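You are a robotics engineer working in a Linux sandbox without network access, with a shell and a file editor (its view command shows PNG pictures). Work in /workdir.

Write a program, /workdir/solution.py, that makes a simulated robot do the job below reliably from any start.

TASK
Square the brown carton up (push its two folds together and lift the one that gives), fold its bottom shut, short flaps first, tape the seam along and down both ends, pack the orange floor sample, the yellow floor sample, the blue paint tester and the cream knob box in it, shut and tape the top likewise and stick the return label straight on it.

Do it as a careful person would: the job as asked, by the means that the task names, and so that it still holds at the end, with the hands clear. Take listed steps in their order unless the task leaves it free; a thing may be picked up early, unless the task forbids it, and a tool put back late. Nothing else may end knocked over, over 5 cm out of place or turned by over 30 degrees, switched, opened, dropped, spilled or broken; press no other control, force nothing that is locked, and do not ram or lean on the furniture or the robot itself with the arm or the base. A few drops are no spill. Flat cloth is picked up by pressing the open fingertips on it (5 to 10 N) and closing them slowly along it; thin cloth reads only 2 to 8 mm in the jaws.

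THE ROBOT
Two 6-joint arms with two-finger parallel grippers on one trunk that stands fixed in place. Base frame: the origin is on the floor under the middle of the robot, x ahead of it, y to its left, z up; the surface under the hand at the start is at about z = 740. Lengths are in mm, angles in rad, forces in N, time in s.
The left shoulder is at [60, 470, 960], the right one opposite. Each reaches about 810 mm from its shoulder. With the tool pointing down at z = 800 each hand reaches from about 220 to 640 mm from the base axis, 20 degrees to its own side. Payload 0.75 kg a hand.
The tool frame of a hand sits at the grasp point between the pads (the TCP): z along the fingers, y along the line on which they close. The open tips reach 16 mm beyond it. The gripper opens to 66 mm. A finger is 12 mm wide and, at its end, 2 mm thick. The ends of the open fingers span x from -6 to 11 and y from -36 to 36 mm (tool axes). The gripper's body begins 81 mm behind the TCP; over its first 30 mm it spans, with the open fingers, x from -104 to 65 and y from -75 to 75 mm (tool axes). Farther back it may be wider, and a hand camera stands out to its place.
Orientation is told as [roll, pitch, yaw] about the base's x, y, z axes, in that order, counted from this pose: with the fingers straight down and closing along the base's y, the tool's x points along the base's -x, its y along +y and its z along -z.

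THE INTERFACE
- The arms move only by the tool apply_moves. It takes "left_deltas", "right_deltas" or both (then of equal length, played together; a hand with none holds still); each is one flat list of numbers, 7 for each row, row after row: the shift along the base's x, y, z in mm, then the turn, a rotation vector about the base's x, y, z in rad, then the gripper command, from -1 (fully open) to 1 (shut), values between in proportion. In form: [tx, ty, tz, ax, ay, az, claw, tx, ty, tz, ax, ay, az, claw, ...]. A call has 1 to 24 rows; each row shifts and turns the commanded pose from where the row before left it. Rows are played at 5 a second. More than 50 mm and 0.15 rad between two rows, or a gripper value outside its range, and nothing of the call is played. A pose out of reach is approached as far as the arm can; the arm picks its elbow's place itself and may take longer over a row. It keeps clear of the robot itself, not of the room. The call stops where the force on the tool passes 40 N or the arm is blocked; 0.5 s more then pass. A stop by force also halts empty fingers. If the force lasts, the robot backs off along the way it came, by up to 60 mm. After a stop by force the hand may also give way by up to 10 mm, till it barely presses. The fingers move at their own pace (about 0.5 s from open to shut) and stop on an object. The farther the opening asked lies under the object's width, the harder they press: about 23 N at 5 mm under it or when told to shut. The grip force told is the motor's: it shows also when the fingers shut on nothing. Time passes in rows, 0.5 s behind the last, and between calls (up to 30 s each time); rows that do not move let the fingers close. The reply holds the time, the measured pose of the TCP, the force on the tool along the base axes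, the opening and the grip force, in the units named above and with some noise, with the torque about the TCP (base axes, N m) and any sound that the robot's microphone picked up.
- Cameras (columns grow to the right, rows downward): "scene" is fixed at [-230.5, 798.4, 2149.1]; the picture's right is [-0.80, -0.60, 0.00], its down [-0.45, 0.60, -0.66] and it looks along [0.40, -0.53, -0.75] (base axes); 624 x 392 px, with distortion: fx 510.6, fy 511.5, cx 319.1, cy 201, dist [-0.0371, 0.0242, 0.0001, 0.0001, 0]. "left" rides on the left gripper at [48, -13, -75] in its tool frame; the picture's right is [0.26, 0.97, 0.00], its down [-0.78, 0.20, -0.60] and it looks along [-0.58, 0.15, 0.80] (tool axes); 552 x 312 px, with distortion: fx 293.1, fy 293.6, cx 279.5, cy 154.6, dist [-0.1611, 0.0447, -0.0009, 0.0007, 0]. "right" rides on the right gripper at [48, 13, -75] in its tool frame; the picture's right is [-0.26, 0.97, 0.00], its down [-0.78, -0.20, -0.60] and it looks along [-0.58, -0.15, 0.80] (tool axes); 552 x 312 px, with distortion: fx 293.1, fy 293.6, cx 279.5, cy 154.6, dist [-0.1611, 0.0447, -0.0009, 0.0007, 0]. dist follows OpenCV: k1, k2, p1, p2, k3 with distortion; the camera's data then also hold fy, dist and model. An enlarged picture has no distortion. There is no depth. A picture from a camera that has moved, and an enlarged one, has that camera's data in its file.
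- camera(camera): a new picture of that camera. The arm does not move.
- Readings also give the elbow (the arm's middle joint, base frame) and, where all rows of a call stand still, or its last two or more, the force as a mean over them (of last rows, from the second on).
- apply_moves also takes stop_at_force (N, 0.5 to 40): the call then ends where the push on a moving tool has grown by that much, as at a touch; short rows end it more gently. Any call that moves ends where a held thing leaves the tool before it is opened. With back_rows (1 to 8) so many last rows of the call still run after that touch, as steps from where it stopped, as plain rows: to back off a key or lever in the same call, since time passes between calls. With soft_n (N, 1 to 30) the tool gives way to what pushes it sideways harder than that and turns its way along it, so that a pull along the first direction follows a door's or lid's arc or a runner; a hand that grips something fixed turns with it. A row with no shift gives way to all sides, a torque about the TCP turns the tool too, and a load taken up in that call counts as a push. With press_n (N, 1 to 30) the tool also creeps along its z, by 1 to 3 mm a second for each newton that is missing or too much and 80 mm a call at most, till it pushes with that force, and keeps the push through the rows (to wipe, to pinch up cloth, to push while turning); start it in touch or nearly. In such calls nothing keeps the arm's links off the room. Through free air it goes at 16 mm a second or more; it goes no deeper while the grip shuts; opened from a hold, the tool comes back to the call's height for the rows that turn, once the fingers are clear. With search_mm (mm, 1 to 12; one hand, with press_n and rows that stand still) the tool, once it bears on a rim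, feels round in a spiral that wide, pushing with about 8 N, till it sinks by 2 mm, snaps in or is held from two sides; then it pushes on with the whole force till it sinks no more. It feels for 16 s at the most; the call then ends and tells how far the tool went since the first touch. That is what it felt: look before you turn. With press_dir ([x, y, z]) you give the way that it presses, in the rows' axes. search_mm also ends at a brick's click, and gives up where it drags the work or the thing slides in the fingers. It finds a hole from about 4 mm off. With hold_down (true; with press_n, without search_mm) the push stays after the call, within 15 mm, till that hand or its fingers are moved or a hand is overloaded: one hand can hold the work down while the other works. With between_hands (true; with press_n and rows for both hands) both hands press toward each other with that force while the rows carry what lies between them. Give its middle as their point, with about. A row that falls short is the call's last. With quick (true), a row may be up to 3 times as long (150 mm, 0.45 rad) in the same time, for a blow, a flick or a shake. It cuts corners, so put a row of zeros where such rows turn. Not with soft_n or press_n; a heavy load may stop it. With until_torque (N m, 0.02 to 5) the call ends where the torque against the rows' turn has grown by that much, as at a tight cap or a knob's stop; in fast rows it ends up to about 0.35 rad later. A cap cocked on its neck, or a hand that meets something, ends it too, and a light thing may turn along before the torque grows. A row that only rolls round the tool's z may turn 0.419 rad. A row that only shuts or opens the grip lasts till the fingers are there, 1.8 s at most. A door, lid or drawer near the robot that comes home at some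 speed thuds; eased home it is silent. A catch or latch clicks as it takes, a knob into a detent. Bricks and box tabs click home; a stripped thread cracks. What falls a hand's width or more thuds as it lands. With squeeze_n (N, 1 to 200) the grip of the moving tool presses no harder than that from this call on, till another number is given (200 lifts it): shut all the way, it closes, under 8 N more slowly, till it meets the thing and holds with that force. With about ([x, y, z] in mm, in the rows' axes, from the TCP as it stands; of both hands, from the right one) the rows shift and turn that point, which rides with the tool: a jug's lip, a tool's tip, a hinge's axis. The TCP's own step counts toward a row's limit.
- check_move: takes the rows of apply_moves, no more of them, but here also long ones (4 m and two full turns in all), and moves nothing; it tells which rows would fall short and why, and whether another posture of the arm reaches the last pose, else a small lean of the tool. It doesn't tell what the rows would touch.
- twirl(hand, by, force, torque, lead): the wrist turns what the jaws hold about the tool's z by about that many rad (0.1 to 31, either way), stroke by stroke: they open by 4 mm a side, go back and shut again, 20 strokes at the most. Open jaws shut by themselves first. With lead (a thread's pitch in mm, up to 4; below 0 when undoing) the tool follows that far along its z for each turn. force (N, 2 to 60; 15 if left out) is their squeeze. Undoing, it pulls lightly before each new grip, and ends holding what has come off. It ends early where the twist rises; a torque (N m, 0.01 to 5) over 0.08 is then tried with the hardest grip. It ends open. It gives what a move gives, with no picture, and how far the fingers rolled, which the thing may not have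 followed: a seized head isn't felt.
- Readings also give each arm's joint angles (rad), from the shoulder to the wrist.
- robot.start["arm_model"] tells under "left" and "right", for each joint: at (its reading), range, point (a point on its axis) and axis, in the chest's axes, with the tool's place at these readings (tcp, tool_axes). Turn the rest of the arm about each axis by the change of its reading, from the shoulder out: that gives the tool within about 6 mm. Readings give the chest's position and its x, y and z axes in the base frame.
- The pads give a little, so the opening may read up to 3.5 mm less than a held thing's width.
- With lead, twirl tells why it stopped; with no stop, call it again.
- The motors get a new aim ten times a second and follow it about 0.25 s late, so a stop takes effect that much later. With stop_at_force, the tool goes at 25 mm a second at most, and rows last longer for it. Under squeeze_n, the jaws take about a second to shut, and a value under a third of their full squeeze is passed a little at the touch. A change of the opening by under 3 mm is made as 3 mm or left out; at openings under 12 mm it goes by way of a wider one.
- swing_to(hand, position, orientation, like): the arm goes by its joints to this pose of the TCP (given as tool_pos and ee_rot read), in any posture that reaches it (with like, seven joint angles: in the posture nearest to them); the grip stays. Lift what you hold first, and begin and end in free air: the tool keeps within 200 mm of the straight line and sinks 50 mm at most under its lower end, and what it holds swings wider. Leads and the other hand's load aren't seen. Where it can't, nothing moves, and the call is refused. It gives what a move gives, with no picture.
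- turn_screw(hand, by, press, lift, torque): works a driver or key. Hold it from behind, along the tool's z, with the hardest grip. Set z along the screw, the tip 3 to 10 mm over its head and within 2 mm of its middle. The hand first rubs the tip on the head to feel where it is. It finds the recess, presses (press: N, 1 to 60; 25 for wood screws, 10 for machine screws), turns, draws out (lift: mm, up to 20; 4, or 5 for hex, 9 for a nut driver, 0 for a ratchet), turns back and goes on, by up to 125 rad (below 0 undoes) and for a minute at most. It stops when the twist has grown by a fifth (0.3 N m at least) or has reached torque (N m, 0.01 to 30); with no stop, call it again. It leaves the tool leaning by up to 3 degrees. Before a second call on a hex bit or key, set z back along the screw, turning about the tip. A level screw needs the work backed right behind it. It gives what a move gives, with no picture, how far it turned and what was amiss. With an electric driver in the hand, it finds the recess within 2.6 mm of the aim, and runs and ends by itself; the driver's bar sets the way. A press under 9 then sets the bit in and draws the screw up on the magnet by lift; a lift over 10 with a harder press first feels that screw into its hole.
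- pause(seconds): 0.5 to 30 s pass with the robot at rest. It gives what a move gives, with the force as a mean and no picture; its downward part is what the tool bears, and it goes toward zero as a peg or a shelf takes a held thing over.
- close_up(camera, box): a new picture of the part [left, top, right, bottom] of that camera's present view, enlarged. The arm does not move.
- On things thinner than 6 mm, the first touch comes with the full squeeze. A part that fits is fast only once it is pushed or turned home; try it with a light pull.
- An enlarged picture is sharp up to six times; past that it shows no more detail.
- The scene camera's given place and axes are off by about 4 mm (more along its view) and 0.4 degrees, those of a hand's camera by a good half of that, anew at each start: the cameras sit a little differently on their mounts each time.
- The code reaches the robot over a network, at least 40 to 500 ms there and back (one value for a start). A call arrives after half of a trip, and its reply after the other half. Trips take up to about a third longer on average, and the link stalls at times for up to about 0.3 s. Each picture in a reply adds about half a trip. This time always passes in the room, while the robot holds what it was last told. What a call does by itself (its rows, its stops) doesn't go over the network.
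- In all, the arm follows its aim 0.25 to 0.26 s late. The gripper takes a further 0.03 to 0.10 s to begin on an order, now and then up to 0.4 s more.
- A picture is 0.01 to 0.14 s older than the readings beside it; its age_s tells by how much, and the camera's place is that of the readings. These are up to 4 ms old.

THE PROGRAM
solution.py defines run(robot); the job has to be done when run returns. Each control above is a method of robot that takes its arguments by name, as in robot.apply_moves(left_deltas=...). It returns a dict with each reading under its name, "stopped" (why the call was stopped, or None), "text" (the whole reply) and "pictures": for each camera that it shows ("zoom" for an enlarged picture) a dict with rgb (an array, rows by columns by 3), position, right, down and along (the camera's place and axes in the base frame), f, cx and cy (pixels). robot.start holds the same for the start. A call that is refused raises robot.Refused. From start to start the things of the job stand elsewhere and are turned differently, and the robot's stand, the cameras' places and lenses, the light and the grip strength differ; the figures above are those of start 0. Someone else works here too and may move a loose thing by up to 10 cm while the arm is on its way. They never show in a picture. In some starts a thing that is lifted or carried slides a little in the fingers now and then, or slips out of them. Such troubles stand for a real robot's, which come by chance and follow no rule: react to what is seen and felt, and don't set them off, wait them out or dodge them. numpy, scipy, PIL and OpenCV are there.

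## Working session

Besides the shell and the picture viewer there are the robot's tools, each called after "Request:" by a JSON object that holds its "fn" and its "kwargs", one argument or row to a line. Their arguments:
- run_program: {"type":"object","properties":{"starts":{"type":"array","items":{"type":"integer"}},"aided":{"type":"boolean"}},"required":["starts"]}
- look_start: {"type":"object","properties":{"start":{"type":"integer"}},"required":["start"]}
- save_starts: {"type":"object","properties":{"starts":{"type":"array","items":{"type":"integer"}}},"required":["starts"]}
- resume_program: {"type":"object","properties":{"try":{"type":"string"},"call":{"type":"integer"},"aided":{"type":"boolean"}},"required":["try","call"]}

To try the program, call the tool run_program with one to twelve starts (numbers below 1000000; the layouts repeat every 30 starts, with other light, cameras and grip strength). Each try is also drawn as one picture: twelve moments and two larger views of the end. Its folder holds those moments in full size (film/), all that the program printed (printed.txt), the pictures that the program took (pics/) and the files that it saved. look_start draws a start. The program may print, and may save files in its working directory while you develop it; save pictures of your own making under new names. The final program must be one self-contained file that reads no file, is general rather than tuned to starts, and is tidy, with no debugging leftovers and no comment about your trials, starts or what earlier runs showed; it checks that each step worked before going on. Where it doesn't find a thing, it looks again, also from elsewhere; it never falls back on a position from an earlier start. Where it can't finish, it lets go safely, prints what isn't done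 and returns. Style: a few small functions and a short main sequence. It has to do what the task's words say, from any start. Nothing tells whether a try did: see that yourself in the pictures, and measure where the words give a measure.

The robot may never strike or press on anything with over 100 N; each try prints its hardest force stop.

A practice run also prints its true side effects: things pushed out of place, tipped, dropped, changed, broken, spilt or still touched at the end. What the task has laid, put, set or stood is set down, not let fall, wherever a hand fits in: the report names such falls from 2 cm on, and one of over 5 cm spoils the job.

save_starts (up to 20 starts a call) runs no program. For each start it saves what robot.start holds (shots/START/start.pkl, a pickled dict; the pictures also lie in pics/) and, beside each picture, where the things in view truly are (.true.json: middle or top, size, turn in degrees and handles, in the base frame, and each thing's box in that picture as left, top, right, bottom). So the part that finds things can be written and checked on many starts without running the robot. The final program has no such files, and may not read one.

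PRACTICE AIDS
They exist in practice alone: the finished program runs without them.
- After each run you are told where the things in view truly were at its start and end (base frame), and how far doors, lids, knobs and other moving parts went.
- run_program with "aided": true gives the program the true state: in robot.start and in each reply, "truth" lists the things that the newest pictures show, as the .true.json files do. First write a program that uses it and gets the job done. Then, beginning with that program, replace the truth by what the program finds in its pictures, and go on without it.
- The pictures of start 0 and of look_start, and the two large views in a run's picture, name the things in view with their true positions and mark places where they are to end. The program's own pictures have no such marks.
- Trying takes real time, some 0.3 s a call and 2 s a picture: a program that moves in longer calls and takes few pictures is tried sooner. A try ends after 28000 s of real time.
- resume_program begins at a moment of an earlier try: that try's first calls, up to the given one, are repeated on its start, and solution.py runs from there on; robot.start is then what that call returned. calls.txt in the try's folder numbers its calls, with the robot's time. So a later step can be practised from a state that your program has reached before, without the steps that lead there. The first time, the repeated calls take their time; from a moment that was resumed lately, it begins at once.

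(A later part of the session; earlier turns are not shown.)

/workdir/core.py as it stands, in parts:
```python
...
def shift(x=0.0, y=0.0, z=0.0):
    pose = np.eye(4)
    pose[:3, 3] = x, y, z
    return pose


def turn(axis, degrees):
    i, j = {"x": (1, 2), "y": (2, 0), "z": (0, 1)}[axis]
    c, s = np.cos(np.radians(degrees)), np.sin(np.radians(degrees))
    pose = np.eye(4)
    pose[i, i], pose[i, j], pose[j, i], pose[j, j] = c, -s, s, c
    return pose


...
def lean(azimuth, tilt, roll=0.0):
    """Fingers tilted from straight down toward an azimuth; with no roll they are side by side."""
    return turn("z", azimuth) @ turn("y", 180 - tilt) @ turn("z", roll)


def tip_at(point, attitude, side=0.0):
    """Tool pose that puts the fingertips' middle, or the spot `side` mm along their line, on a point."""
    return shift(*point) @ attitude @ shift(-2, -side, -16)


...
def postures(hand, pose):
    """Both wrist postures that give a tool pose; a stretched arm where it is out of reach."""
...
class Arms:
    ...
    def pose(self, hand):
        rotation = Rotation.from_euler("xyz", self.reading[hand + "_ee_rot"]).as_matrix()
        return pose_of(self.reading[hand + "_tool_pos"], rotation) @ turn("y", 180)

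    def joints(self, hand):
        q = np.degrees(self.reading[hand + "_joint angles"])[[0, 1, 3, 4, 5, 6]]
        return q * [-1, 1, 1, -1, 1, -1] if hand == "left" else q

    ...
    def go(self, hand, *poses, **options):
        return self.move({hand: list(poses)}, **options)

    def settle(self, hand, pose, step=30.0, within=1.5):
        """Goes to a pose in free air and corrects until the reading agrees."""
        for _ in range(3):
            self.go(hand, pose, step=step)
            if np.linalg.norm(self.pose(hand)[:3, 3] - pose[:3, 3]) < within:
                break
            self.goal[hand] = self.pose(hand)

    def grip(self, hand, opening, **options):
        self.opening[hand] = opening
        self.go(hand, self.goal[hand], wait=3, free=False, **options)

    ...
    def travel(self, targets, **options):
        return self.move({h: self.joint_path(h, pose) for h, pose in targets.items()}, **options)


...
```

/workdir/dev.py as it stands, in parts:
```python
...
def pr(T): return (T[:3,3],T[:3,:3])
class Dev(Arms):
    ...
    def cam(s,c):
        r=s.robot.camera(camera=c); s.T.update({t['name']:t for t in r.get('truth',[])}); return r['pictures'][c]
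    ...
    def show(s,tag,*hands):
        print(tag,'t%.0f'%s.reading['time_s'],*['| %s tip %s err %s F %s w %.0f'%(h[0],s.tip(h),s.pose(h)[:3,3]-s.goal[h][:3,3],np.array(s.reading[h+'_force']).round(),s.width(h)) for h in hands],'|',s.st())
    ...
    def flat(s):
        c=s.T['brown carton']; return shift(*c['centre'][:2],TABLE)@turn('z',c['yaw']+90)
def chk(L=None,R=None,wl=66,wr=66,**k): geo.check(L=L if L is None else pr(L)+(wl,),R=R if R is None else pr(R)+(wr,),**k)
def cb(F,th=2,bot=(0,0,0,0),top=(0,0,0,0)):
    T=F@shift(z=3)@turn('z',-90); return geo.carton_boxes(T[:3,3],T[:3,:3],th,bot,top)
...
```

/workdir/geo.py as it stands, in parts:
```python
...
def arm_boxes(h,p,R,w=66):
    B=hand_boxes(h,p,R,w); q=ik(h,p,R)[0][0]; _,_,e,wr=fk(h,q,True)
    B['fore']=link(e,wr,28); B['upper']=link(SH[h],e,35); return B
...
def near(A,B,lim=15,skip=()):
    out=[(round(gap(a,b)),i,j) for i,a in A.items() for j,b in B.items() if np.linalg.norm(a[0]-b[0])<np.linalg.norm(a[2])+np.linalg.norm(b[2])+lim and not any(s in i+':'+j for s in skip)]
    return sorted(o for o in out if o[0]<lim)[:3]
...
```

View /workdir/tmp/a.png

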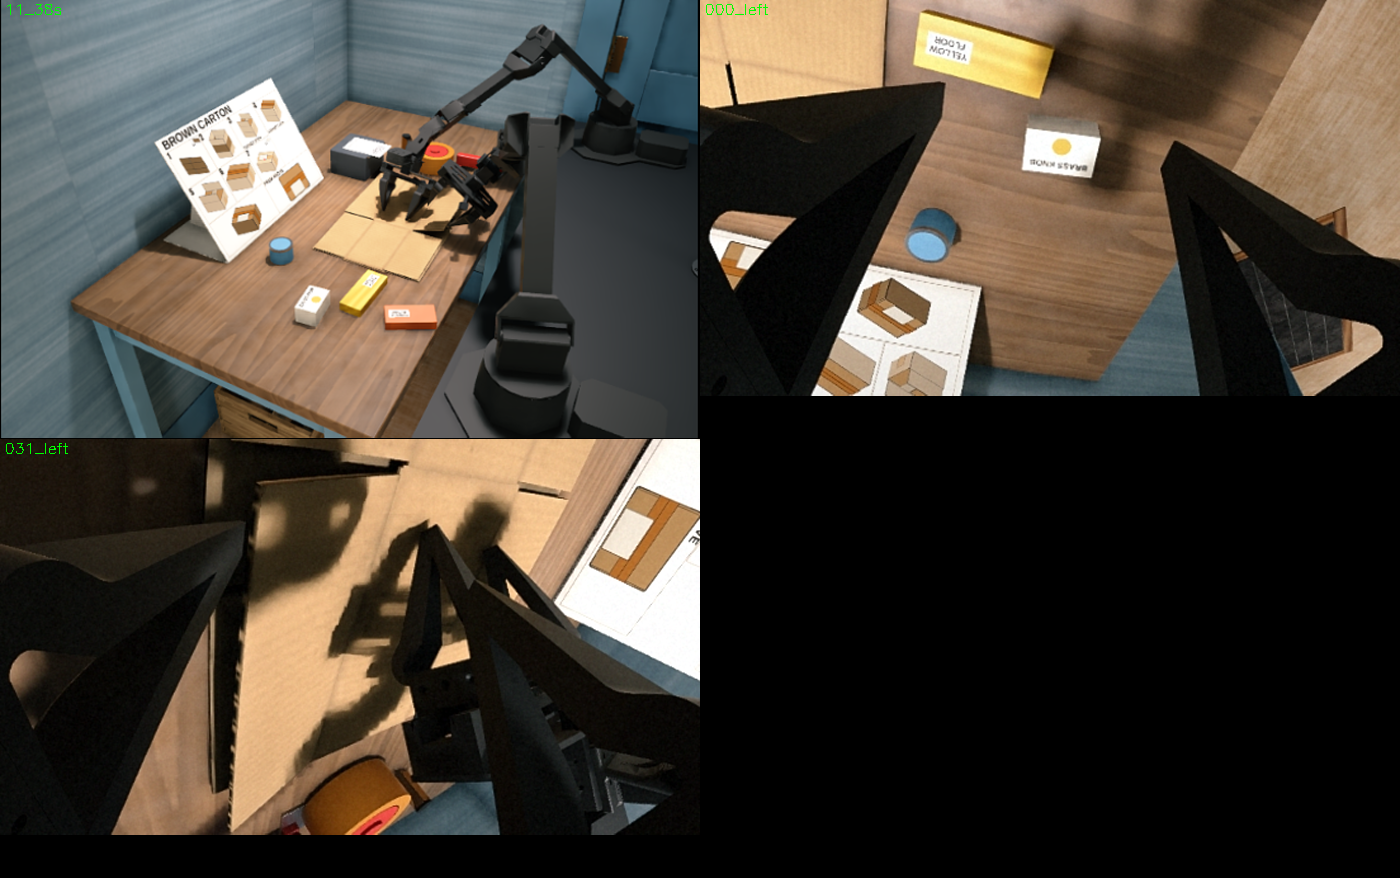

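```bash
cd /workdir; cat > tmp/c1.py <<'E'
import sys; sys.path.insert(0,'/workdir')
from dev import *
F=shift(464,78,740)@turn('z',1)
def flap(th,ph,u,r):
    t=np.radians(th); p=np.radians(ph)
    return [-50.5-r*np.cos(p),-(u-160+160*np.cos(t)),4.5+160*np.sin(t)+r*np.sin(p)]
for az,tl,u,w in((-15,45,88,30),(-25,45,85,30),(-35,45,85,30)):
  L=F@tip_at([-112,-u,3],lean(az,tl))
  for th in (2,20,40,55,70):
    R=F@tip_at(flap(th,25,235,45),lean(10,48,90))
    chk(L=L,R=R,wl=w,wr=6,things=cb(F,th,(0,0,-25 if th>2 else -18,0)),tag='%s %s'%(az,th))
E
python3 tmp/c1.py
```

```text
-15 2 l d=473 q=[ -72.   48.   89.   71.   39. -114.] [(-6, 'f+1_2', 'back_b'), (-3, 'f+1_3', 'back_b'), (0, 'f-1_2', 'back_b')] r d=325 q=[  60.   30.  126. -108.   36. -120.] [(-2, 'f-1_2', 'back_b'), (3, 'f-1_3', 'back_b'), (14, 'f+1_2', 'back_b')] LR []
-15 20 l d=473 q=[ -72.   48.   89.   71.   39. -114.] [(5, 'f+1_2', 'front_b'), (5, 'f+1_4', 'left_b'), (8, 'f+1_2', 'table')] r d=330 q=[  61.   22.  125.  -94.   35. -136.] [(-10, 'f-1_2', 'back_b'), (0, 'f-1_3', 'back_b'), (6, 'f+1_2', 'back_b')] LR []
-15 40 l d=473 q=[ -72.   48.   89.   71.   39. -114.] [(-11, 'd405', 'back_b'), (5, 'f+1_2', 'front_b'), (7, 'rail', 'left_b')] r d=358 q=[  63.   18.  119.  -77.   37. -155.] [(-10, 'f-1_2', 'back_b'), (0, 'f-1_3', 'back_b'), (6, 'f+1_2', 'back_b')] LR []
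-15 55 l d=473 q=[ -72.   48.   89.   71.   39. -114.] [(-6, 'd405', 'back_b'), (5, 'f+1_2', 'front_b'), (8, 'f+1_2', 'table')] r d=390 q=[  65.   18.  111.  -68.   41. -165.] [(-10, 'f-1_2', 'back_b'), (0, 'f-1_3', 'back_b'), (6, 'f+1_2', 'back_b')] LR [(22, 'd405', 'cam')]
-15 70 l d=473 q=[ -72.   48.   89.   71.   39. -114.] [(5, 'f+1_2', 'front_b'), (5, 'f-1_2', 'right_b'), (8, 'd405', 'back_b')] r d=427 q=[  68.   21.  102.  -61.   45. -173.] !! [(-10, 'f-1_2', 'back_b'), (0, 'f-1_3', 'back_b'), (6, 'f+1_2', 'back_b')] LR [(15, 'd405', 'f-1_3'), (16, 'd405', 'f-1_4'), (17, 'd405', 'f-1_2')]
-25 2 l d=450 q=[ -70.   45.   95.   83.   31. -117.] [(-8, 'f+1_2', 'back_b'), (-6, 'f+1_3', 'back_b'), (2, 'f+1_2', 'left_b')] r d=325 q=[  60.   30.  126. -108.   36. -120.] [(-2, 'f-1_2', 'back_b'), (3, 'f-1_3', 'back_b'), (14, 'f+1_2', 'back_b')] LR []
-25 20 l d=450 q=[ -70.   45.   95.   83.   31. -117.] [(-3, 'f+1_4', 'left_b'), (5, 'f+1_2', 'front_b'), (7, 'f+1_3', 'left_b')] r d=330 q=[  61.   22.  125.  -94.   35. -136.] [(-10, 'f-1_2', 'back_b'), (0, 'f-1_3', 'back_b'), (6, 'f+1_2', 'back_b')] LR []
-25 40 l d=450 q=[ -70.   45.   95.   83.   31. -117.] [(-14, 'd405', 'back_b'), (-7, 'rail', 'left_b'), (5, 'f+1_2', 'front_b')] r d=358 q=[  63.   18.  119.  -77.   37. -155.] [(-10, 'f-1_2', 'back_b'), (0, 'f-1_3', 'back_b'), (6, 'f+1_2', 'back_b')] LR []
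-25 55 l d=450 q=[ -70.   45.   95.   83.   31. -117.] [(-9, 'd405', 'back_b'), (5, 'f+1_2', 'front_b'), (8, 'f+1_2', 'table')] r d=390 q=[  65.   18.  111.  -68.   41. -165.] [(-10, 'f-1_2', 'back_b'), (0, 'f-1_3', 'back_b'), (6, 'f+1_2', 'back_b')] LR [(28, 'd405', 'cam')]
-25 70 l d=450 q=[ -70.   45.   95.   83.   31. -117.] [(4, 'd405', 'back_b'), (5, 'f+1_2', 'front_b'), (8, 'f+1_2', 'table')] r d=427 q=[  68.   21.  102.  -61.   45. -173.] !! [(-10, 'f-1_2', 'back_b'), (0, 'f-1_3', 'back_b'), (6, 'f+1_2', 'back_b')] LR [(21, 'd405', 'f-1_2'), (22, 'd405', 'f-1_3'), (25, 'd405', 'f-1_1')]
-35 2 l d=433 q=[ -67.   43.  100.   98.   23. -123.] [(-9, 'f+1_2', 'back_b'), (-8, 'f+1_3', 'back_b'), (0, 'f+1_2', 'left_b')] r d=325 q=[  60.   30.  126. -108.   36. -120.] [(-2, 'f-1_2', 'back_b'), (3, 'f-1_3', 'back_b'), (14, 'f+1_2', 'back_b')] LR []
-35 20 l d=433 q=[ -67.   43.  100.   98.   23. -123.] [(-10, 'f+1_4', 'left_b'), (1, 'f+1_5', 'left_b'), (5, 'f+1_2', 'front_b')] r d=330 q=[  61.   22.  125.  -94.   35. -136.] [(-10, 'f-1_2', 'back_b'), (0, 'f-1_3', 'back_b'), (6, 'f+1_2', 'back_b')] LR []
-35 40 l d=433 q=[ -67.   43.  100.   98.   23. -123.] [(-17, 'd405', 'back_b'), (-16, 'rail', 'left_b'), (5, 'f+1_2', 'front_b')] r d=358 q=[  63.   18.  119.  -77.   37. -155.] [(-10, 'f-1_2', 'back_b'), (0, 'f-1_3', 'back_b'), (6, 'f+1_2', 'back_b')] LR []
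-35 55 l d=433 q=[ -67.   43.  100.   98.   23. -123.] [(-12, 'd405', 'back_b'), (5, 'f+1_2', 'front_b'), (8, 'f+1_2', 'table')] r d=390 q=[  65.   18.  111.  -68.   41. -165.] [(-10, 'f-1_2', 'back_b'), (0, 'f-1_3', 'back_b'), (6, 'f+1_2', 'back_b')] LR []
-35 70 l d=433 q=[ -67.   43.  100.   98.   23. -123.] [(0, 'd405', 'back_b'), (5, 'f+1_2', 'front_b'), (8, 'f+1_2', 'table')] r d=427 q=[  68.   21.  102.  -61.   45. -173.] !! [(-10, 'f-1_2', 'back_b'), (0, 'f-1_3', 'back_b'), (6, 'f+1_2', 'back_b')] LR [(23, 'd405', 'f-1_2'), (25, 'd405', 'f-1_3'), (28, 'd405', 'f-1_1')]
```

```bash
cd /workdir; cat > tmp/c1.py <<'E'
import sys; sys.path.insert(0,'/workdir')
from dev import *
F=shift(464,78,740)@turn('z',1)
def flap(th,ph,u,r):
    t=np.radians(th); p=np.radians(ph)
    return [-50.5-r*np.cos(p),-(u-160+160*np.cos(t)),4.5+160*np.sin(t)+r*np.sin(p)]
for az,tl,ro in((0,36,90),(-20,36,90),(-20,36,-90),(-30,40,0)):
  L=F@tip_at([-115,-80,3],lean(az,tl,ro))
  for th in (2,20,40):
    R=F@tip_at(flap(th,45,240,45),lean(10,45,90))
    chk(L=L,R=R,wl=0,wr=6,things=cb(F,th,(0,0,-45,0)),tag='%s %s'%(ro,th),skip=('_0:','_1:'))
E
python3 tmp/c1.py | cut -c1-260
```

```text
90 2 l d=507 q=[-71.  51.  78.  47.  50. -13.] [(11, 'f-1_2', 'front_b'), (12, 'f-1_2', 'table')] r d=328 q=[  57.   27.  126. -102.   32. -130.] [(0, 'f+1_2', 'back_b'), (0, 'f-1_2', 'back_b'), (0, 'f-1_3', 'back_b')] LR [(2, 'd405', 'cam')]
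90 20 l d=507 q=[-71.  51.  78.  47.  50. -13.] [(11, 'f-1_2', 'front_b'), (11, 'rail', 'back_b'), (12, 'f-1_2', 'table')] r d=336 q=[  58.   19.  124.  -86.   31. -148.] [(0, 'f+1_2', 'back_b'), (0, 'f-1_2', 'back_b'), (0, 'f-1_3', 'back_b')] LR [(29, 'd405',
90 40 l d=507 q=[-71.  51.  78.  47.  50. -13.] [(11, 'f-1_2', 'front_b'), (12, 'f-1_2', 'table')] r d=366 q=[  61.   15.  117.  -68.   35. -166.] [(0, 'f+1_2', 'back_b'), (0, 'f-1_2', 'back_b'), (0, 'f-1_3', 'back_b')] LR [(21, 'd405', 'rail')]
90 2 l d=469 q=[-69.  45.  90.  56.  33.  -5.] [(9, 'f-1_2', 'front_b'), (11, 'f+1_4', 'back_b'), (12, 'f-1_2', 'table')] r d=328 q=[  57.   27.  126. -102.   32. -130.] [(0, 'f+1_2', 'back_b'), (0, 'f-1_2', 'back_b'), (0, 'f-1_3', 'back_b')] LR []
90 20 l d=469 q=[-69.  45.  90.  56.  33.  -5.] [(6, 'rail', 'back_b'), (9, 'f-1_2', 'front_b'), (12, 'f-1_2', 'table')] r d=336 q=[  58.   19.  124.  -86.   31. -148.] [(0, 'f+1_2', 'back_b'), (0, 'f-1_2', 'back_b'), (0, 'f-1_3', 'back_b')] LR []
90 40 l d=469 q=[-69.  45.  90.  56.  33.  -5.] [(9, 'f-1_2', 'front_b'), (12, 'f-1_2', 'table')] r d=366 q=[  61.   15.  117.  -68.   35. -166.] [(0, 'f+1_2', 'back_b'), (0, 'f-1_2', 'back_b'), (0, 'f-1_3', 'back_b')] LR []
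-90 2 l d=465 q=[-68.  45.  91.  57.  32. 175.] !! [(9, 'f+1_2', 'front_b'), (12, 'f+1_2', 'table'), (12, 'f-1_4', 'back_b')] r d=328 q=[  57.   27.  126. -102.   32. -130.] [(0, 'f+1_2', 'back_b'), (0, 'f-1_2', 'back_b'), (0, 'f-1_3', 'back_b')] LR []
-90 20 l d=465 q=[-68.  45.  91.  57.  32. 175.] !! [(4, 'rail', 'back_b'), (9, 'f+1_2', 'front_b'), (12, 'f+1_2', 'table')] r d=336 q=[  58.   19.  124.  -86.   31. -148.] [(0, 'f+1_2', 'back_b'), (0, 'f-1_2', 'back_b'), (0, 'f-1_3', 'back_b')] LR []
-90 40 l d=465 q=[-68.  45.  91.  57.  32. 175.] !! [(0, 'd405', 'left_b'), (9, 'f+1_2', 'front_b'), (12, 'f+1_2', 'table')] r d=366 q=[  61.   15.  117.  -68.   35. -166.] [(0, 'f+1_2', 'back_b'), (0, 'f-1_2', 'back_b'), (0, 'f-1_3', 'back_b')] LR []
0 2 l d=445 q=[ -67.   43.   97.   75.   24. -104.] [(7, 'f+1_2', 'front_b'), (8, 'f-1_2', 'front_b'), (10, 'f+1_2', 'table')] r d=328 q=[  57.   27.  126. -102.   32. -130.] [(0, 'f+1_2', 'back_b'), (0, 'f-1_2', 'back_b'), (0, 'f-1_3', 'back_b')] LR []
0 20 l d=445 q=[ -67.   43.   97.   75.   24. -104.] [(6, 'f+1_4', 'left_b'), (7, 'f+1_2', 'front_b'), (7, 'f+1_5', 'left_b')] r d=336 q=[  58.   19.  124.  -86.   31. -148.] [(0, 'f+1_2', 'back_b'), (0, 'f-1_2', 'back_b'), (0, 'f-1_3', 'back_b')] LR []
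0 40 l d=445 q=[ -67.   43.   97.   75.   24. -104.] [(-12, 'rail', 'left_b'), (-9, 'd405', 'back_b'), (7, 'f+1_2', 'front_b')] r d=366 q=[  61.   15.  117.  -68.   35. -166.] [(0, 'f+1_2', 'back_b'), (0, 'f-1_2', 'back_b'), (0, 'f-1_3', 'back_b')] LR []
```

```bash
cd /workdir; cat > solution.py <<'E'
import sys
sys.path.insert(0,'/workdir')
from dev import *
DOWN=dict(press_dir=[0,0,-1],free=False)
def run(robot):
    a=Dev(robot); a.cam('scene'); F=a.flat(); RL=lean(-8,36,90); RR=lean(80,35)
    a.opening['right']=40
    a.travel({'left':tip_at([330,200,900],RL),'right':F@tip_at([25,-80,70],RR)})
    a.settle('right',F@tip_at([25,-80,24],RR))
    a.go('right',F@tip_at([25,-80,14],RR),step=3,wait=4,press_n=4,**DOWN)
    a.go('right',shift(x=16)@a.goal['right'],step=4,wait=2,press_n=4,**DOWN)
    a.go('right',a.goal['right'],wait=6,press_n=14,hold_down=True,**DOWN); a.show('pin','right'); F=a.flat()
    H=lambda v,z: F@tip_at([v,-80,z],RL,-33)
    a.go('left',H(-146,70)); a.settle('left',H(-146,12),step=10); a.settle('left',H(-143,4),step=3,within=1)
    a.go('left',H(-118,4),step=3,free=False)
    a.go('left',H(-118,20),step=1.5,free=False); a.show('hook','left')
    E=lambda ph,r=66: H(-50.5-r*np.cos(np.radians(ph)),12+r*np.sin(np.radians(ph)))
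    for lo,top in ((10,55),(55,85),(85,105)):
        a.go('left',*[E(t) for t in range(lo,top+1,5)],step=8,free=False); a.show(top,'left','right')
    a.go('left',*[E(t,70) for t in range(105,24,-5)],step=8); a.show('rest','left'); F=a.flat()
    a.opening['left']=0
    P=lambda v,z: F@tip_at([v,-80,z],lean(-15,38,90))
    a.go('left',P(-150,40)); a.show('back','left')
    a.go('right',shift(z=25)@a.pose('right'),step=8); a.show('off','right'); F=a.flat()
    a.settle('left',P(-116,14),step=10); a.go('left',P(-116,5),step=3,wait=6,press_n=10,hold_down=True,**DOWN); a.show('pin2','left'); a.cam('left'); a.cam('scene')
E
```

```text
(no output)
```

Request:
{"fn": "run_program", "kwargs": {
  "starts": [20],
  "aided": true
}}

```text
start 20: the program ran to its end; ended at 45 s after 26 calls; force stops 0; side effects: sample carton back bottom is still touched; picture: runs/029_start20/film.png
truly, at the start (base frame, mm): brown carton middle [428.0, 70.0, 742.0], turned -90.0 degrees; orange floor sample middle [304.0, 298.0, 750.0], turned 29.0 degrees; brown carton inside top [383.0, 70.0, 823.0], turned -90.0 degrees; yellow floor sample middle [416.0, 275.0, 750.0], turned -92.0 degrees; blue paint tester middle [637.0, 248.0, 760.0], turned 18.0 degrees; cream knob box middle [484.0, 366.0, 759.0], turned -83.0 degrees; return label middle [648.0, -200.0, 815.0], turned -90.0 degrees; brown carton back bottom flap middle [337.0, -90.0, 751.0], turned to 0.0 degrees (shut 90.0, open 0.0); brown carton front bottom flap middle [337.0, 70.0, 742.0], turned to 0.0 degrees (shut 90.0, open 0.0); brown carton back wall middle [428.0, -90.0, 751.0], turned to 178.0 degrees (shut 90.0, open 0.0); brown carton left bottom flap middle [341.0, 100.0, 748.0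], turned to 0.0 degrees (shut 90.0, open 0.0); brown carton left wall middle [428.0, 100.0, 748.0], turned to 2.0 degrees (shut 90.0, open 0.0); brown carton left top flap middle [515.0, 100.0, 748.0], turned to 0.0 degrees (shut 90.0, open 0.0); brown carton back top flap middle [519.0, -90.0, 751.0], turned to 0.0 degrees (shut 90.0, open 0.0); brown carton front top flap middle [519.0, 70.0, 742.0], turned to 0.0 degrees (shut 90.0, open 0.0); red tape gun middle [452.0, -318.0, 769.0], turned 5.0 degrees
truly, at the end (base frame, mm): brown carton middle [447.0, 57.0, 746.0], turned -90.0 degrees; orange floor sample middle [304.0, 298.0, 750.0], turned 29.0 degrees; brown carton inside top [401.0, 55.0, 827.0], turned -90.0 degrees; yellow floor sample middle [416.0, 275.0, 750.0], turned -92.0 degrees; blue paint tester middle [637.0, 248.0, 760.0], turned 18.0 degrees; cream knob box middle [484.0, 366.0, 759.0], turned -83.0 degrees; return label middle [648.0, -200.0, 815.0], turned -90.0 degrees; brown carton front bottom flap middle [355.0, 58.0, 745.0], turned to 0.7 degrees (shut 90.0, open 0.0); brown carton front top flap middle [538.0, 57.0, 748.0], turned to 0.6 degrees (shut 90.0, open 0.0); brown carton back wall middle [445.0, -103.0, 750.0], turned to 178.0 degrees (shut 90.0, open 0.0); brown carton back bottom flap middle [355.0, -102.0, 756.0], turned to -9.7 degrees (shut 90.0, open 0.0); brown carton left wall middle [447.0, 87.0, 754.0], turned to 2.0 degrees (shut 90.0, open 0.0); brown carton left bottom flap middle [359.0, 88.0, 753.0], turned to -0.3 degrees (shut 90.0, open 0.0); brown carton back top flap middle [537.0, -103.0, 751.0], turned to -0.1 degrees (shut 90.0, open 0.0); brown carton left top flap middle [534.0, 87.0, 755.0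], turned to -0.2 degrees (shut 90.0, open 0.0); brown carton right bottom flap middle [358.0, -132.0, 742.0], turned to 0.7 degrees (shut 90.0, open 0.0)
truly, parts that move: brown carton back bottom flap turns from 90 (shut) to 0 (open) degrees: 0 at the start, -78.5 to 0 on the way, -9.7 at the end; brown carton front bottom flap turns from 90 (shut) to 0 (open) degrees: 0 at the start, 0 to 0.7 on the way, 0.7 at the end; brown carton back wall turns from 90 (shut) to 0 (open) degrees: 178 at the start, 178 to 178 on the way, 178 at the end; brown carton left bottom flap turns from 90 (shut) to 0 (open) degrees: 0 at the start, -0.3 to 0 on the way, -0.3 at the end; brown carton left wall turns from 90 (shut) to 0 (open) degrees: 2 at the start, 2 to 2 on the way, 2 at the end; brown carton left top flap turns from 90 (shut) to 0 (open) degrees: 0 at the start, -0.2 to 0 on the way, -0.2 at the end; brown carton back top flap turns from 90 (shut) to 0 (open) degrees: 0 at the start, -0.1 to 0 on the way, -0.1 at the end; brown carton front top flap turns from 90 (shut) to 0 (open) degrees: 0 at the start, 0 to 0.6 on the way, 0.6 at the end
pin t14 | r tip [465.6  -1.2 756.8] err [-3.4  8.5  2.6] F [-8. -7. 14.] w 40 | [439.0, 78.0, 742.0] -90.0 0 lw:2
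hook t25 | l tip [337.4  -6.4 768.3] err [ -9.8  -0.8 -10.9] F [-1. -5. -5.] w 66 | [444.0, 79.0, 742.0] -90.0 0 bbf:-2 lw:2
55 t28 | l tip [355.7 -11.7 808.7] err [-21.   -6.  -16.5] F [-7.  1. -7.] w 66 | r tip [476.7  -4.3 757.3] err [7.4 5.3 3. ] F [-2. -3. 14.] w 40 | [448.0, 76.0, 742.0] -89.0 0 bbf:-31 lw:2
85 t30 | l tip [388.6 -17.  831.2] err [-20.3 -11.   -5.8] F [-10.   9.   0.] w 66 | r tip [480.2  -6.5 756.8] err [10.8  3.1  2.5] F [-1. -2. 15.] w 40 | [450.0, 74.0, 742.0] -88.0 0 bbf:-59 lw:2
105 t31 | l tip [412.8 -19.7 831.1] err [-18.9 -13.7  -3.9] F [-8.  8.  3.] w 66 | r tip [480.4  -6.5 756.8] err [11.   3.1  2.5] F [-1. -3. 15.] w 40 | [451.0, 74.0, 742.0] -87.0 0 bbf:-78 lw:2
rest t35 | l tip [350.8  -6.9 800.5] err [-0.6 -1.2 -0.4] F [ 1. -2.  2.] w 66 | [451.0, 74.0, 742.0] -88.0 0 bbf:-38 lw:2
!! t37 None ["left hand out of reach, approached as far as the arm can: row 2 (row 2: the arm would meet the robot's body; short by 5.0 mm and 0.0 rad)"]
back t37 | l tip [334.7  -0.9 786.3] err [0. 0. 0.] F [ 9. -9.  0.] w 7 | [450.0, 76.0, 742.0] -89.0 0 bbf:-30 lw:2
off t38 | r tip [476.1  -4.4 758.7] err [ -2.1   0.2 -23. ] F [ 6.  5. -4.] w 40 | [443.0, 71.0, 746.0] -90.0 2 bbf:-29 lw:2
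!! t39 None ["left hand out of reach, approached as far as the arm can: row 1 (row 1: the arm would meet the robot's body; short by 16.0 mm and 0.052 rad)"]
pin2 t44 | l tip [319.2 -17.5 760.8] err [-7.8 -8.1 15.8] F [-4. -3. 11.] w 12 | [447.0, 57.0, 746.0] -90.0 2 bbf:-10 lw:2
```

```bash
cd /workdir; tail -12 runs/029_start20/calls.txt; cat > solution.py <<'E'
import sys
sys.path.insert(0,'/workdir')
from dev import *
DOWN=dict(press_dir=[0,0,-1],free=False)
def run(robot):
    a=Dev(robot); a.cam('scene'); F=a.flat()
    P=lambda v,z,s=0: F@tip_at([v,-80,z],lean(-12,36,90),s)
    a.go('left',P(-132,16,-33),step=10); a.show('low','left')
    a.go('right',shift(z=25)@a.pose('right'),step=8); a.show('off','right')
    a.opening['left']=0
    a.go('left',P(-135,20),step=10,wait=2); a.show('closed','left')
    F=a.flat()
    a.settle('left',P(-116,14),step=10); a.go('left',P(-116,5),step=3,wait=6,press_n=10,hold_down=True,**DOWN); a.show('pin2','left'); a.cam('left'); a.cam('scene')
E
```

```text
15 27.7 s apply_moves
16 29.7 s apply_moves
17 31.2 s apply_moves
18 35.2 s apply_moves
19 36.7 s apply_moves
20 38.1 s apply_moves
21 38.8 s apply_moves
22 40.2 s apply_moves
23 41.2 s apply_moves
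24 44.3 s apply_moves
25 44.4 s camera
26 44.5 s camera
```

```bash
cd /workdir; cat > solution.py <<'E'
import sys
sys.path.insert(0,'/workdir')
from dev import *
DOWN=dict(press_dir=[0,0,-1],free=False)
def run(robot):
    a=Dev(robot); a.cam('scene'); F=a.flat()
    P=lambda v,z,s=0: F@tip_at([v,-80,z],lean(-15,34,90),s)
    a.go('left',P(-128,78),step=20)
    a.go('right',shift(z=35)@a.pose('right'),step=8); a.show('off','right')
    a.grip('left',0); F=a.flat()
    a.go('left',P(-130,45),step=10)
    a.settle('left',P(-118,14),step=10); a.go('left',P(-118,5),step=3,wait=6,press_n=10,hold_down=True,**DOWN); a.show('pin2','left'); F=a.flat()
    def flap(th,ph,u,r):
        t=np.radians(th); p=np.radians(ph)
        return [-50.5-r*np.cos(p),-(u-160+160*np.cos(t)),4.5+160*np.sin(t)+r*np.sin(p)]
    G=lambda th,r=45: F@tip_at(flap(th,38,240,r),lean(5,50,90))
    a.opening['right']=40
    a.go('right',shift(y=-120,z=90)@a.pose('right'))
    a.travel({'right':shift(z=30)@G(2,100)}); a.settle('right',G(2,95)); a.settle('right',G(2),step=12); a.show('at','right','left')
    a.grip('right',0); a.show('pinch','right','left'); a.cam('right')
    for lo,hi in((4,12),(14,24),(26,40)):
        a.go('right',*[G(t) for t in range(lo,hi+1,2)],free=False); a.show(hi,'right','left')
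    a.grip('right',40); a.show('open','right'); a.go('right',G(36,95),step=12); a.show('away','right'); a.cam('scene')
E
```

```text
(no output)
```

Request:
{"fn": "resume_program", "kwargs": {
  "try": "029_start20",
  "call": 18,
  "aided": true
}}

```text
start 20: the program ran to its end; ended at 70 s after 24 calls; force stops 0; side effects: sample carton front bottom is still touched; picture: runs/030_start20/film.png
truly, at the start (base frame, mm): brown carton middle [428.0, 70.0, 742.0], turned -90.0 degrees; orange floor sample middle [304.0, 298.0, 750.0], turned 29.0 degrees; brown carton inside top [383.0, 70.0, 823.0], turned -90.0 degrees; yellow floor sample middle [416.0, 275.0, 750.0], turned -92.0 degrees; blue paint tester middle [637.0, 248.0, 760.0], turned 18.0 degrees; cream knob box middle [484.0, 366.0, 759.0], turned -83.0 degrees; return label middle [648.0, -200.0, 815.0], turned -90.0 degrees; brown carton back bottom flap middle [337.0, -90.0, 751.0], turned to 0.0 degrees (shut 90.0, open 0.0); brown carton front bottom flap middle [337.0, 70.0, 742.0], turned to 0.0 degrees (shut 90.0, open 0.0); brown carton back wall middle [428.0, -90.0, 751.0], turned to 178.0 degrees (shut 90.0, open 0.0); brown carton left bottom flap middle [341.0, 100.0, 748.0], turned to 0.0 degrees (shut 90.0, open 0.0); brown carton left wall middle [428.0, 100.0, 748.0], turned to 2.0 degrees (shut 90.0, open 0.0); brown carton left top flap middle [515.0, 100.0, 748.0], turned to 0.0 degrees (shut 90.0, open 0.0); brown carton back top flap middle [519.0, -90.0, 751.0], turned to 0.0 degrees (shut 90.0, open 0.0); brown carton front top flap middle [519.0, 70.0, 742.0], turned to 0.0 degrees (shut 90.0, open 0.0); red tape gun middle [452.0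, -318.0, 769.0], turned 5.0 degrees
truly, at the end (base frame, mm): brown carton middle [454.0, 70.0, 742.0], turned -87.0 degrees; orange floor sample middle [304.0, 298.0, 750.0], turned 29.0 degrees; brown carton inside top [409.0, 67.0, 824.0], turned -87.0 degrees; yellow floor sample middle [416.0, 275.0, 750.0], turned -92.0 degrees; blue paint tester middle [637.0, 248.0, 760.0], turned 18.0 degrees; cream knob box middle [484.0, 366.0, 759.0], turned -83.0 degrees; return label middle [648.0, -200.0, 815.0], turned -90.0 degrees; brown carton front bottom flap middle [362.0, 64.0, 742.0], turned to -0.0 degrees (shut 90.0, open 0.0); brown carton back bottom flap middle [380.0, -95.0, 777.0], turned to -37.8 degrees (shut 90.0, open 0.0); brown carton left bottom flap middle [365.0, 95.0, 749.0], turned to -0.3 degrees (shut 90.0, open 0.0); brown carton right bottom flap middle [377.0, -125.0, 745.0], turned to -0.0 degrees (shut 90.0, open 0.0); brown carton back wall middle [463.0, -90.0, 752.0], turned to 177.8 degrees (shut 90.0, open 0.0); brown carton left wall middle [452.0, 100.0, 749.0], turned to 2.2 degrees (shut 90.0, open 0.0); brown carton front top flap middle [545.0, 75.0, 742.0], turned to 0.6 degrees (shut 90.0, open 0.0); brown carton back top flap middle [554.0, -85.0, 752.0], turned to -0.1 degrees (shut 90.0, open 0.0); brown carton left top flap middle [539.0, 105.0, 749.0], turned to -0.2 degrees (shut 90.0, open 0.0)
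truly, parts that move: brown carton back bottom flap turns from 90 (shut) to 0 (open) degrees: 0 at the start, -78.5 to 0 on the way, -37.8 at the end; brown carton front bottom flap turns from 90 (shut) to 0 (open) degrees: 0 at the start, -1.1 to 0.3 on the way, -0 at the end; brown carton back wall turns from 90 (shut) to 0 (open) degrees: 178 at the start, 161.2 to 178 on the way, 177.8 at the end; brown carton left bottom flap turns from 90 (shut) to 0 (open) degrees: 0 at the start, -0.3 to 0 on the way, -0.3 at the end; brown carton left wall turns from 90 (shut) to 0 (open) degrees: 2 at the start, 2 to 18.8 on the way, 2.2 at the end; brown carton left top flap turns from 90 (shut) to 0 (open) degrees: 0 at the start, -0.2 to 0 on the way, -0.2 at the end; brown carton back top flap turns from 90 (shut) to 0 (open) degrees: 0 at the start, -0.1 to 0 on the way, -0.1 at the end; brown carton front top flap turns from 90 (shut) to 0 (open) degrees: 0 at the start, 0 to 0.6 on the way, 0.6 at the end
off t38 | r tip [478.   -6.8 766.1] err [ -2.5   0.  -25.7] F [ 3.  4. -5.] w 40 | [449.0, 73.0, 742.0] -88.0 0 bbf:-38 lw:2
pin2 t46 | l tip [338.6 -14.8 744.5] err [ 4.5 -3.5 -0.7] F [-3.  7. 12.] w 0 | [452.0, 68.0, 742.0] -88.0 0 bbf:-38 lw:2
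at t60 | r tip [ 374.2 -174.7  778.4] err [-0.2  0.   0.5] F [-3. -3.  3.] w 40 | l tip [339.2 -15.9 744.7] err [ 5.1 -4.6 -0.5] F [-2.  6. 13.] w 0 | [453.0, 67.0, 742.0] -88.0 0 bbf:-38 lw:2
pinch t62 | r tip [ 375.5 -174.2  778.1] err [1.1 0.5 0.2] F [-3. -4.  3.] w 3 | l tip [339.7 -16.3 744.7] err [ 5.6 -4.9 -0.5] F [-1.  2. 11.] w 0 | [453.0, 67.0, 742.0] -87.0 0 bbf:-39 lw:2
12 t63 | r tip [ 375.2 -171.7  803.2] err [ 0.9 -0.3 -2.3] F [ 1. -0. -6.] w 3 | l tip [339.7 -17.1 744.8] err [ 5.5 -5.7 -0.5] F [-2.  4. 11.] w 0 | [453.0, 66.0, 742.0] -88.0 0 bbf:-40 lw:11
24 t65 | r tip [ 374.1 -166.4  826.4] err [  0.2  -5.1 -10.6] F [  1.  -0. -13.] w 3 | l tip [339.3 -17.9 745.6] err [ 5.1 -6.5  0.3] F [-4.  6. 15.] w 0 | [453.0, 65.0, 742.0] -88.0 0 bbf:-40 lw:19
40 t67 | r tip [ 381.5 -159.1  855.1] err [  8.5 -20.6 -19.4] F [  2.  -7. -15.] w 2 | l tip [343.1 -19.4 760.3] err [ 8.9 -7.9 15. ] F [-3.  7. 17.] w 0 | [456.0, 65.0, 751.0] -87.0 5 bbf:-41 fbf:-1 lw:19
open t69 | r tip [ 373.2 -137.5  871.6] err [ 0.1  0.  -3.4] F [ 1. -0. -4.] w 40 | [453.0, 70.0, 742.0] -87.0 0 bbf:-38 lw:2
away t70 | r tip [ 335.7 -144.9  896. ] err [ 1.7  0.9 -1. ] F [ 2.  5. -3.] w 40 | [454.0, 70.0, 742.0] -87.0 0 bbf:-38 lw:2
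```

```bash
cd /workdir
cat runs/030_start20/calls.txt | head -12; cat > tmp/c1.py <<'E'
import sys; sys.path.insert(0,'/workdir')
from dev import *
F=shift(452,68,740)@turn('z',2)
def flap(th,ph,u,r):
    t=np.radians(th); p=np.radians(ph)
    return [-50.5-r*np.cos(p),-(u-160+160*np.cos(t)),4.5+160*np.sin(t)+r*np.sin(p)]
L=F@tip_at([-116,-80,3],lean(-8,45,90))
for psi,ro in((0,90),(25,90),(30,-90)):
  for th in (2,30,60,90,120,140):
    att=lean(0,52,0)@turn('x',-psi)@turn('z',ro)
    R=F@tip_at(flap(th,38,240,45),att)
    print(psi,ro,th,att[:3,2].round(2),postures('right',R).round()[:,3:].tolist(),near:=geo.near(geo.arm_boxes('left',*pr(L),0),geo.arm_boxes('right',*pr(R),6),40),geo.near(geo.arm_boxes('right',*pr(R),6),geo.ROOM,20))
chk(L=L,wl=0,things=cb(F,30,(0,0,-38,0)))
E
python3 tmp/c1.py | cut -c1-260
```

```text
1 0.1 s camera
2 5.5 s apply_moves
3 6.4 s apply_moves
4 7.2 s apply_moves
5 8.0 s apply_moves
6 10.1 s apply_moves
7 12.1 s apply_moves
8 14.1 s apply_moves
9 16.2 s apply_moves
10 18.1 s apply_moves
11 19.2 s apply_moves
12 20.0 s apply_moves
0 90 2 [ 0.8  0.  -0.6] [[-99.0, 44.0, -119.0], [81.0, -44.0, 61.0]] [(20, 'd405', 'cam'), (27, 'd405', 'body'), (34, 'd405', 'f-1_5')] []
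0 90 30 [ 0.8  0.  -0.6] [[-82.0, 45.0, -140.0], [98.0, -45.0, 40.0]] [(17, 'd405', 'rail'), (38, 'd405', 'body')] []
0 90 60 [ 0.8  0.  -0.6] [[-67.0, 52.0, -159.0], [113.0, -52.0, 21.0]] [] []
0 90 90 [ 0.8  0.  -0.6] [[-59.0, 60.0, -170.0], [121.0, -60.0, 10.0]] [(17, 'fore', 'rail'), (29, 'body', 'rail')] []
0 90 120 [ 0.8  0.  -0.6] [[-55.0, 67.0, -177.0], [125.0, -67.0, 3.0]] [(-11, 'fore', 'body'), (12, 'body', 'rail'), (16, 'fore', 'rail')] []
0 90 140 [ 0.8  0.  -0.6] [[-53.0, 72.0, 178.0], [127.0, -72.0, -2.0]] [(-39, 'fore', 'fore'), (-35, 'fore', 'body'), (21, 'fore', 'd405')] []
25 90 2 [ 0.7  0.4 -0.6] [[-160.0, 46.0, -76.0], [20.0, -46.0, 104.0]] [] []
25 90 30 [ 0.7  0.4 -0.6] [[-145.0, 31.0, -91.0], [35.0, -31.0, 89.0]] [] []
25 90 60 [ 0.7  0.4 -0.6] [[-110.0, 24.0, -124.0], [70.0, -24.0, 56.0]] [] []
25 90 90 [ 0.7  0.4 -0.6] [[-84.0, 27.0, -148.0], [96.0, -27.0, 32.0]] [(36, 'body', 'rail')] []
25 90 120 [ 0.7  0.4 -0.6] [[-75.0, 32.0, -156.0], [105.0, -32.0, 24.0]] [(12, 'body', 'rail'), (19, 'fore', 'rail'), (26, 'fore', 'body')] []
25 90 140 [ 0.7  0.4 -0.6] [[-73.0, 34.0, -157.0], [107.0, -34.0, 23.0]] [(-12, 'fore', 'body'), (-8, 'body', 'rail'), (11, 'rail', 'd405')] []
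30 -90 2 [ 0.7  0.5 -0.5] [[-170.0, 49.0, 109.0], [10.0, -49.0, -71.0]] [(16, 'd405', 'd405')] []
30 -90 30 [ 0.7  0.5 -0.5] [[-160.0, 32.0, 101.0], [20.0, -32.0, -79.0]] [] []
30 -90 60 [ 0.7  0.5 -0.5] [[-128.0, 21.0, 72.0], [52.0, -21.0, -108.0]] [] []
30 -90 90 [ 0.7  0.5 -0.5] [[-96.0, 22.0, 42.0], [84.0, -22.0, -138.0]] [(35, 'body', 'rail'), (37, 'fore', 'rail')] []
30 -90 120 [ 0.7  0.5 -0.5] [[-83.0, 26.0, 31.0], [97.0, -26.0, -149.0]] [(9, 'fore', 'd405'), (11, 'body', 'rail'), (16, 'fore', 'rail')] []
30 -90 140 [ 0.7  0.5 -0.5] [[-81.0, 28.0, 30.0], [99.0, -28.0, -150.0]] [(-7, 'fore', 'body'), (-4, 'body', 'rail'), (4, 'rail', 'cam')] []
 l d=493 q=[-75.  51.  82.  63.  48. -24.] [(8, 'f-1_2', 'front_b'), (8, 'f-1_2', 'table'), (14, 'f+1_2', 'front_b')]
```

```bash
cd /workdir; cat > solution.py <<'E'
import sys
sys.path.insert(0,'/workdir')
from dev import *
DOWN=dict(press_dir=[0,0,-1],free=False)
def run(robot):
    a=Dev(robot); a.cam('scene'); F=a.flat()
    P=lambda v,z,t=45: F@tip_at([v,-80,z],lean(-8,t,90))
    a.go('left',P(-126,78,36),step=20)
    a.go('right',shift(z=60)@a.pose('right'),step=8); a.show('off','right')
    a.grip('left',0); F=a.flat()
    a.go('left',P(-126,45),step=10)
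    a.settle('left',P(-116,14),step=10); a.go('left',P(-116,5),step=3,wait=6,press_n=10,hold_down=True,**DOWN); a.show('pin2','left'); F=a.flat()
    def flap(th,ph,u,r):
        t=np.radians(th); p=np.radians(ph)
        return [-50.5-r*np.cos(p),-(u-160+160*np.cos(t)),4.5+160*np.sin(t)+r*np.sin(p)]
    att=lean(0,52,0)@turn('x',-25)@turn('z',90)
    G=lambda th,r=45: F@tip_at(flap(th,38,235,45),att)@shift(z=45-r)
    a.opening['right']=40
    a.go('right',shift(y=-120,z=70)@a.pose('right'))
    a.travel({'right':shift(z=30)@G(2,100)}); a.settle('right',G(2,95)); a.settle('right',G(2),step=12); print(a.joints('right'))
    a.grip('right',0); a.show('pinch','right','left')
    for lo,hi in((4,24),(27,48),(51,72),(75,90),(93,111)):
        a.go('right',*[G(t) for t in range(lo,hi+1,3)],free=False); a.show(hi,'right')
    a.grip('right',40); a.show('open','right'); a.go('right',G(100,110),step=12); a.show('away','right','left'); a.cam('scene')
E
```

```text
(no output)
```

Request:
{"fn": "resume_program", "kwargs": {
  "try": "029_start20",
  "call": 18,
  "aided": true
}}

```text
start 20: the program ran to its end; ended at 77 s after 25 calls; force stops 0; side effects: sample carton front bottom is still touched; picture: runs/031_start20/film.png
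truly, at the start (base frame, mm): brown carton middle [428.0, 70.0, 742.0], turned -90.0 degrees; orange floor sample middle [304.0, 298.0, 750.0], turned 29.0 degrees; brown carton inside top [383.0, 70.0, 823.0], turned -90.0 degrees; yellow floor sample middle [416.0, 275.0, 750.0], turned -92.0 degrees; blue paint tester middle [637.0, 248.0, 760.0], turned 18.0 degrees; cream knob box middle [484.0, 366.0, 759.0], turned -83.0 degrees; return label middle [648.0, -200.0, 815.0], turned -90.0 degrees; brown carton back bottom flap middle [337.0, -90.0, 751.0], turned to 0.0 degrees (shut 90.0, open 0.0); brown carton front bottom flap middle [337.0, 70.0, 742.0], turned to 0.0 degrees (shut 90.0, open 0.0); brown carton back wall middle [428.0, -90.0, 751.0], turned to 178.0 degrees (shut 90.0, open 0.0); brown carton left bottom flap middle [341.0, 100.0, 748.0], turned to 0.0 degrees (shut 90.0, open 0.0); brown carton left wall middle [428.0, 100.0, 748.0], turned to 2.0 degrees (shut 90.0, open 0.0); brown carton left top flap middle [515.0, 100.0, 748.0], turned to 0.0 degrees (shut 90.0, open 0.0); brown carton back top flap middle [519.0, -90.0, 751.0], turned to 0.0 degrees (shut 90.0, open 0.0); brown carton front top flap middle [519.0, 70.0, 742.0], turned to 0.0 degrees (shut 90.0, open 0.0); red tape gun middle [452.0, -318.0, 769.0], turned 5.0 degrees
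truly, at the end (base frame, mm): brown carton middle [452.0, 68.0, 742.0], turned -87.0 degrees; orange floor sample middle [304.0, 298.0, 750.0], turned 29.0 degrees; brown carton inside top [408.0, 66.0, 824.0], turned -87.0 degrees; yellow floor sample middle [416.0, 275.0, 750.0], turned -92.0 degrees; blue paint tester middle [637.0, 248.0, 760.0], turned 18.0 degrees; cream knob box middle [484.0, 366.0, 759.0], turned -83.0 degrees; return label middle [648.0, -200.0, 815.0], turned -90.0 degrees; brown carton front bottom flap middle [361.0, 63.0, 742.0], turned to -0.1 degrees (shut 90.0, open 0.0); brown carton back bottom flap middle [376.0, -46.0, 887.0], turned to -37.9 degrees (shut 90.0, open 0.0); brown carton right bottom flap middle [374.0, -102.0, 801.0], turned to 0.5 degrees (shut 90.0, open 0.0); brown carton left bottom flap middle [362.0, 120.0, 803.0], turned to -0.3 degrees (shut 90.0, open 0.0); brown carton right wall middle [462.0, -98.0, 800.0], turned to 46.5 degrees (shut 90.0, open 0.0); brown carton back wall middle [459.0, -41.0, 862.0], turned to 133.5 degrees (shut 90.0, open 0.0); brown carton left wall middle [449.0, 125.0, 803.0], turned to 46.5 degrees (shut 90.0, open 0.0); brown carton front top flap middle [544.0, 74.0, 742.0], turned to 0.5 degrees (shut 90.0, open 0.0); brown carton back top flap middle [550.0, -36.0, 862.0], turned to -0.1 degrees (shut 90.0, open 0.0)
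truly, parts that move: brown carton back bottom flap turns from 90 (shut) to 0 (open) degrees: 0 at the start, -38.2 to 0 on the way, -37.9 at the end; brown carton front bottom flap turns from 90 (shut) to 0 (open) degrees: 0 at the start, -0.1 to 0.3 on the way, -0.1 at the end; brown carton back wall turns from 90 (shut) to 0 (open) degrees: 178 at the start, 69.4 to 178 on the way, 133.5 at the end; brown carton left bottom flap turns from 90 (shut) to 0 (open) degrees: 0 at the start, -0.3 to 0 on the way, -0.3 at the end; brown carton left wall turns from 90 (shut) to 0 (open) degrees: 2 at the start, 2 to 110.6 on the way, 46.5 at the end; brown carton left top flap turns from 90 (shut) to 0 (open) degrees: 0 at the start, -0.2 to 0 on the way, -0.2 at the end; brown carton back top flap turns from 90 (shut) to 0 (open) degrees: 0 at the start, -0.1 to 0 on the way, -0.1 at the end; brown carton front top flap turns from 90 (shut) to 0 (open) degrees: 0 at the start, 0 to 0.6 on the way, 0.5 at the end
off t38 | r tip [476.9  -7.9 789.4] err [ -3.6  -1.  -27.3] F [ 1.  2. -5.] w 40 | [449.0, 72.0, 742.0] -88.0 0 bbf:-38 lw:2
pin2 t47 | l tip [338.4 -18.7 744.4] err [ 2.3 -6.4 -0.8] F [-3.  5. 12.] w 0 | [451.0, 68.0, 742.0] -88.0 0 bbf:-38 lw:2
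[  51.3   29.5  138.8 -157.7   45.4  -77.3]
pinch t62 | r tip [ 373.  -168.6  778.8] err [-0.3  1.1  0.9] F [ 0.  2. -0.] w 2 | l tip [338.9 -19.7 744.4] err [ 2.8 -7.3 -0.8] F [-2.  4. 12.] w 0 | [451.0, 68.0, 742.0] -87.0 0 bbf:-38 lw:3
24 t64 | r tip [ 370.7 -160.   826.1] err [-2.  -1.7 -5.8] F [-1. -0. -8.] w 2 | [451.0, 66.0, 742.0] -88.0 0 bbf:-38 lw:20
48 t66 | r tip [ 371.3 -118.8  886.3] err [-0.1 -1.8 -4.7] F [-3. -3. -3.] w 2 | [452.0, 68.0, 742.0] -87.0 0 bbf:-38 lw:46
72 t68 | r tip [369.  -57.9 923. ] err [-0.4  1.4 -1.4] F [-4. -6.  3.] w 2 | [452.0, 69.0, 742.0] -87.0 0 bbf:-37 lw:71
90 t70 | r tip [366.   -7.2 931.3] err [-1.7  2.7 -0.9] F [-2. -7.  3.] w 2 | [452.0, 69.0, 742.0] -87.0 0 bbf:-37 lw:90
111 t72 | r tip [362.8  50.8 920.5] err [-2.9  3.3 -1.1] F [-4. -8.  4.] w 2 | [452.0, 69.0, 742.0] -87.0 0 bbf:-36 lw:111 rbf:-14
open t75 | r tip [362.9  50.2 920.4] err [-2.8  2.8 -1.2] F [-1. -3. -0.] w 41 | [452.0, 69.0, 742.0] -87.0 0 bbf:-36 lw:52
away t77 | r tip [324.1 -10.9 959.9] err [ 2.9  0.4 -6. ] F [ 2.  6. -2.] w 40 | l tip [341.2 -20.  744.6] err [ 5.1 -7.6 -0.6] F [-1.  3. 12.] w 0 | [452.0, 69.0, 742.0] -87.0 0 bbf:-38 lw:46
```

```bash
cd /workdir; tail -8 runs/031_start20/calls.txt; cat > solution.py <<'E'
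import sys
sys.path.insert(0,'/workdir')
from dev import *
def run(robot):
    a=Dev(robot)
    for k in range(3): robot.pause(seconds=30)
    a.grip('right',40); a.show('open','right'); a.go('right',a.goal['right']@shift(z=-70),step=12); a.show('away','right')
    for k in range(2): robot.pause(seconds=30); a.go('right',a.goal['right']); a.show('later')
E
```

```text
36 64.2 s apply_moves
37 66.3 s apply_moves
38 68.5 s apply_moves
39 70.2 s apply_moves
40 72.2 s apply_moves
41 74.6 s apply_moves
42 76.8 s apply_moves
43 76.9 s camera
```

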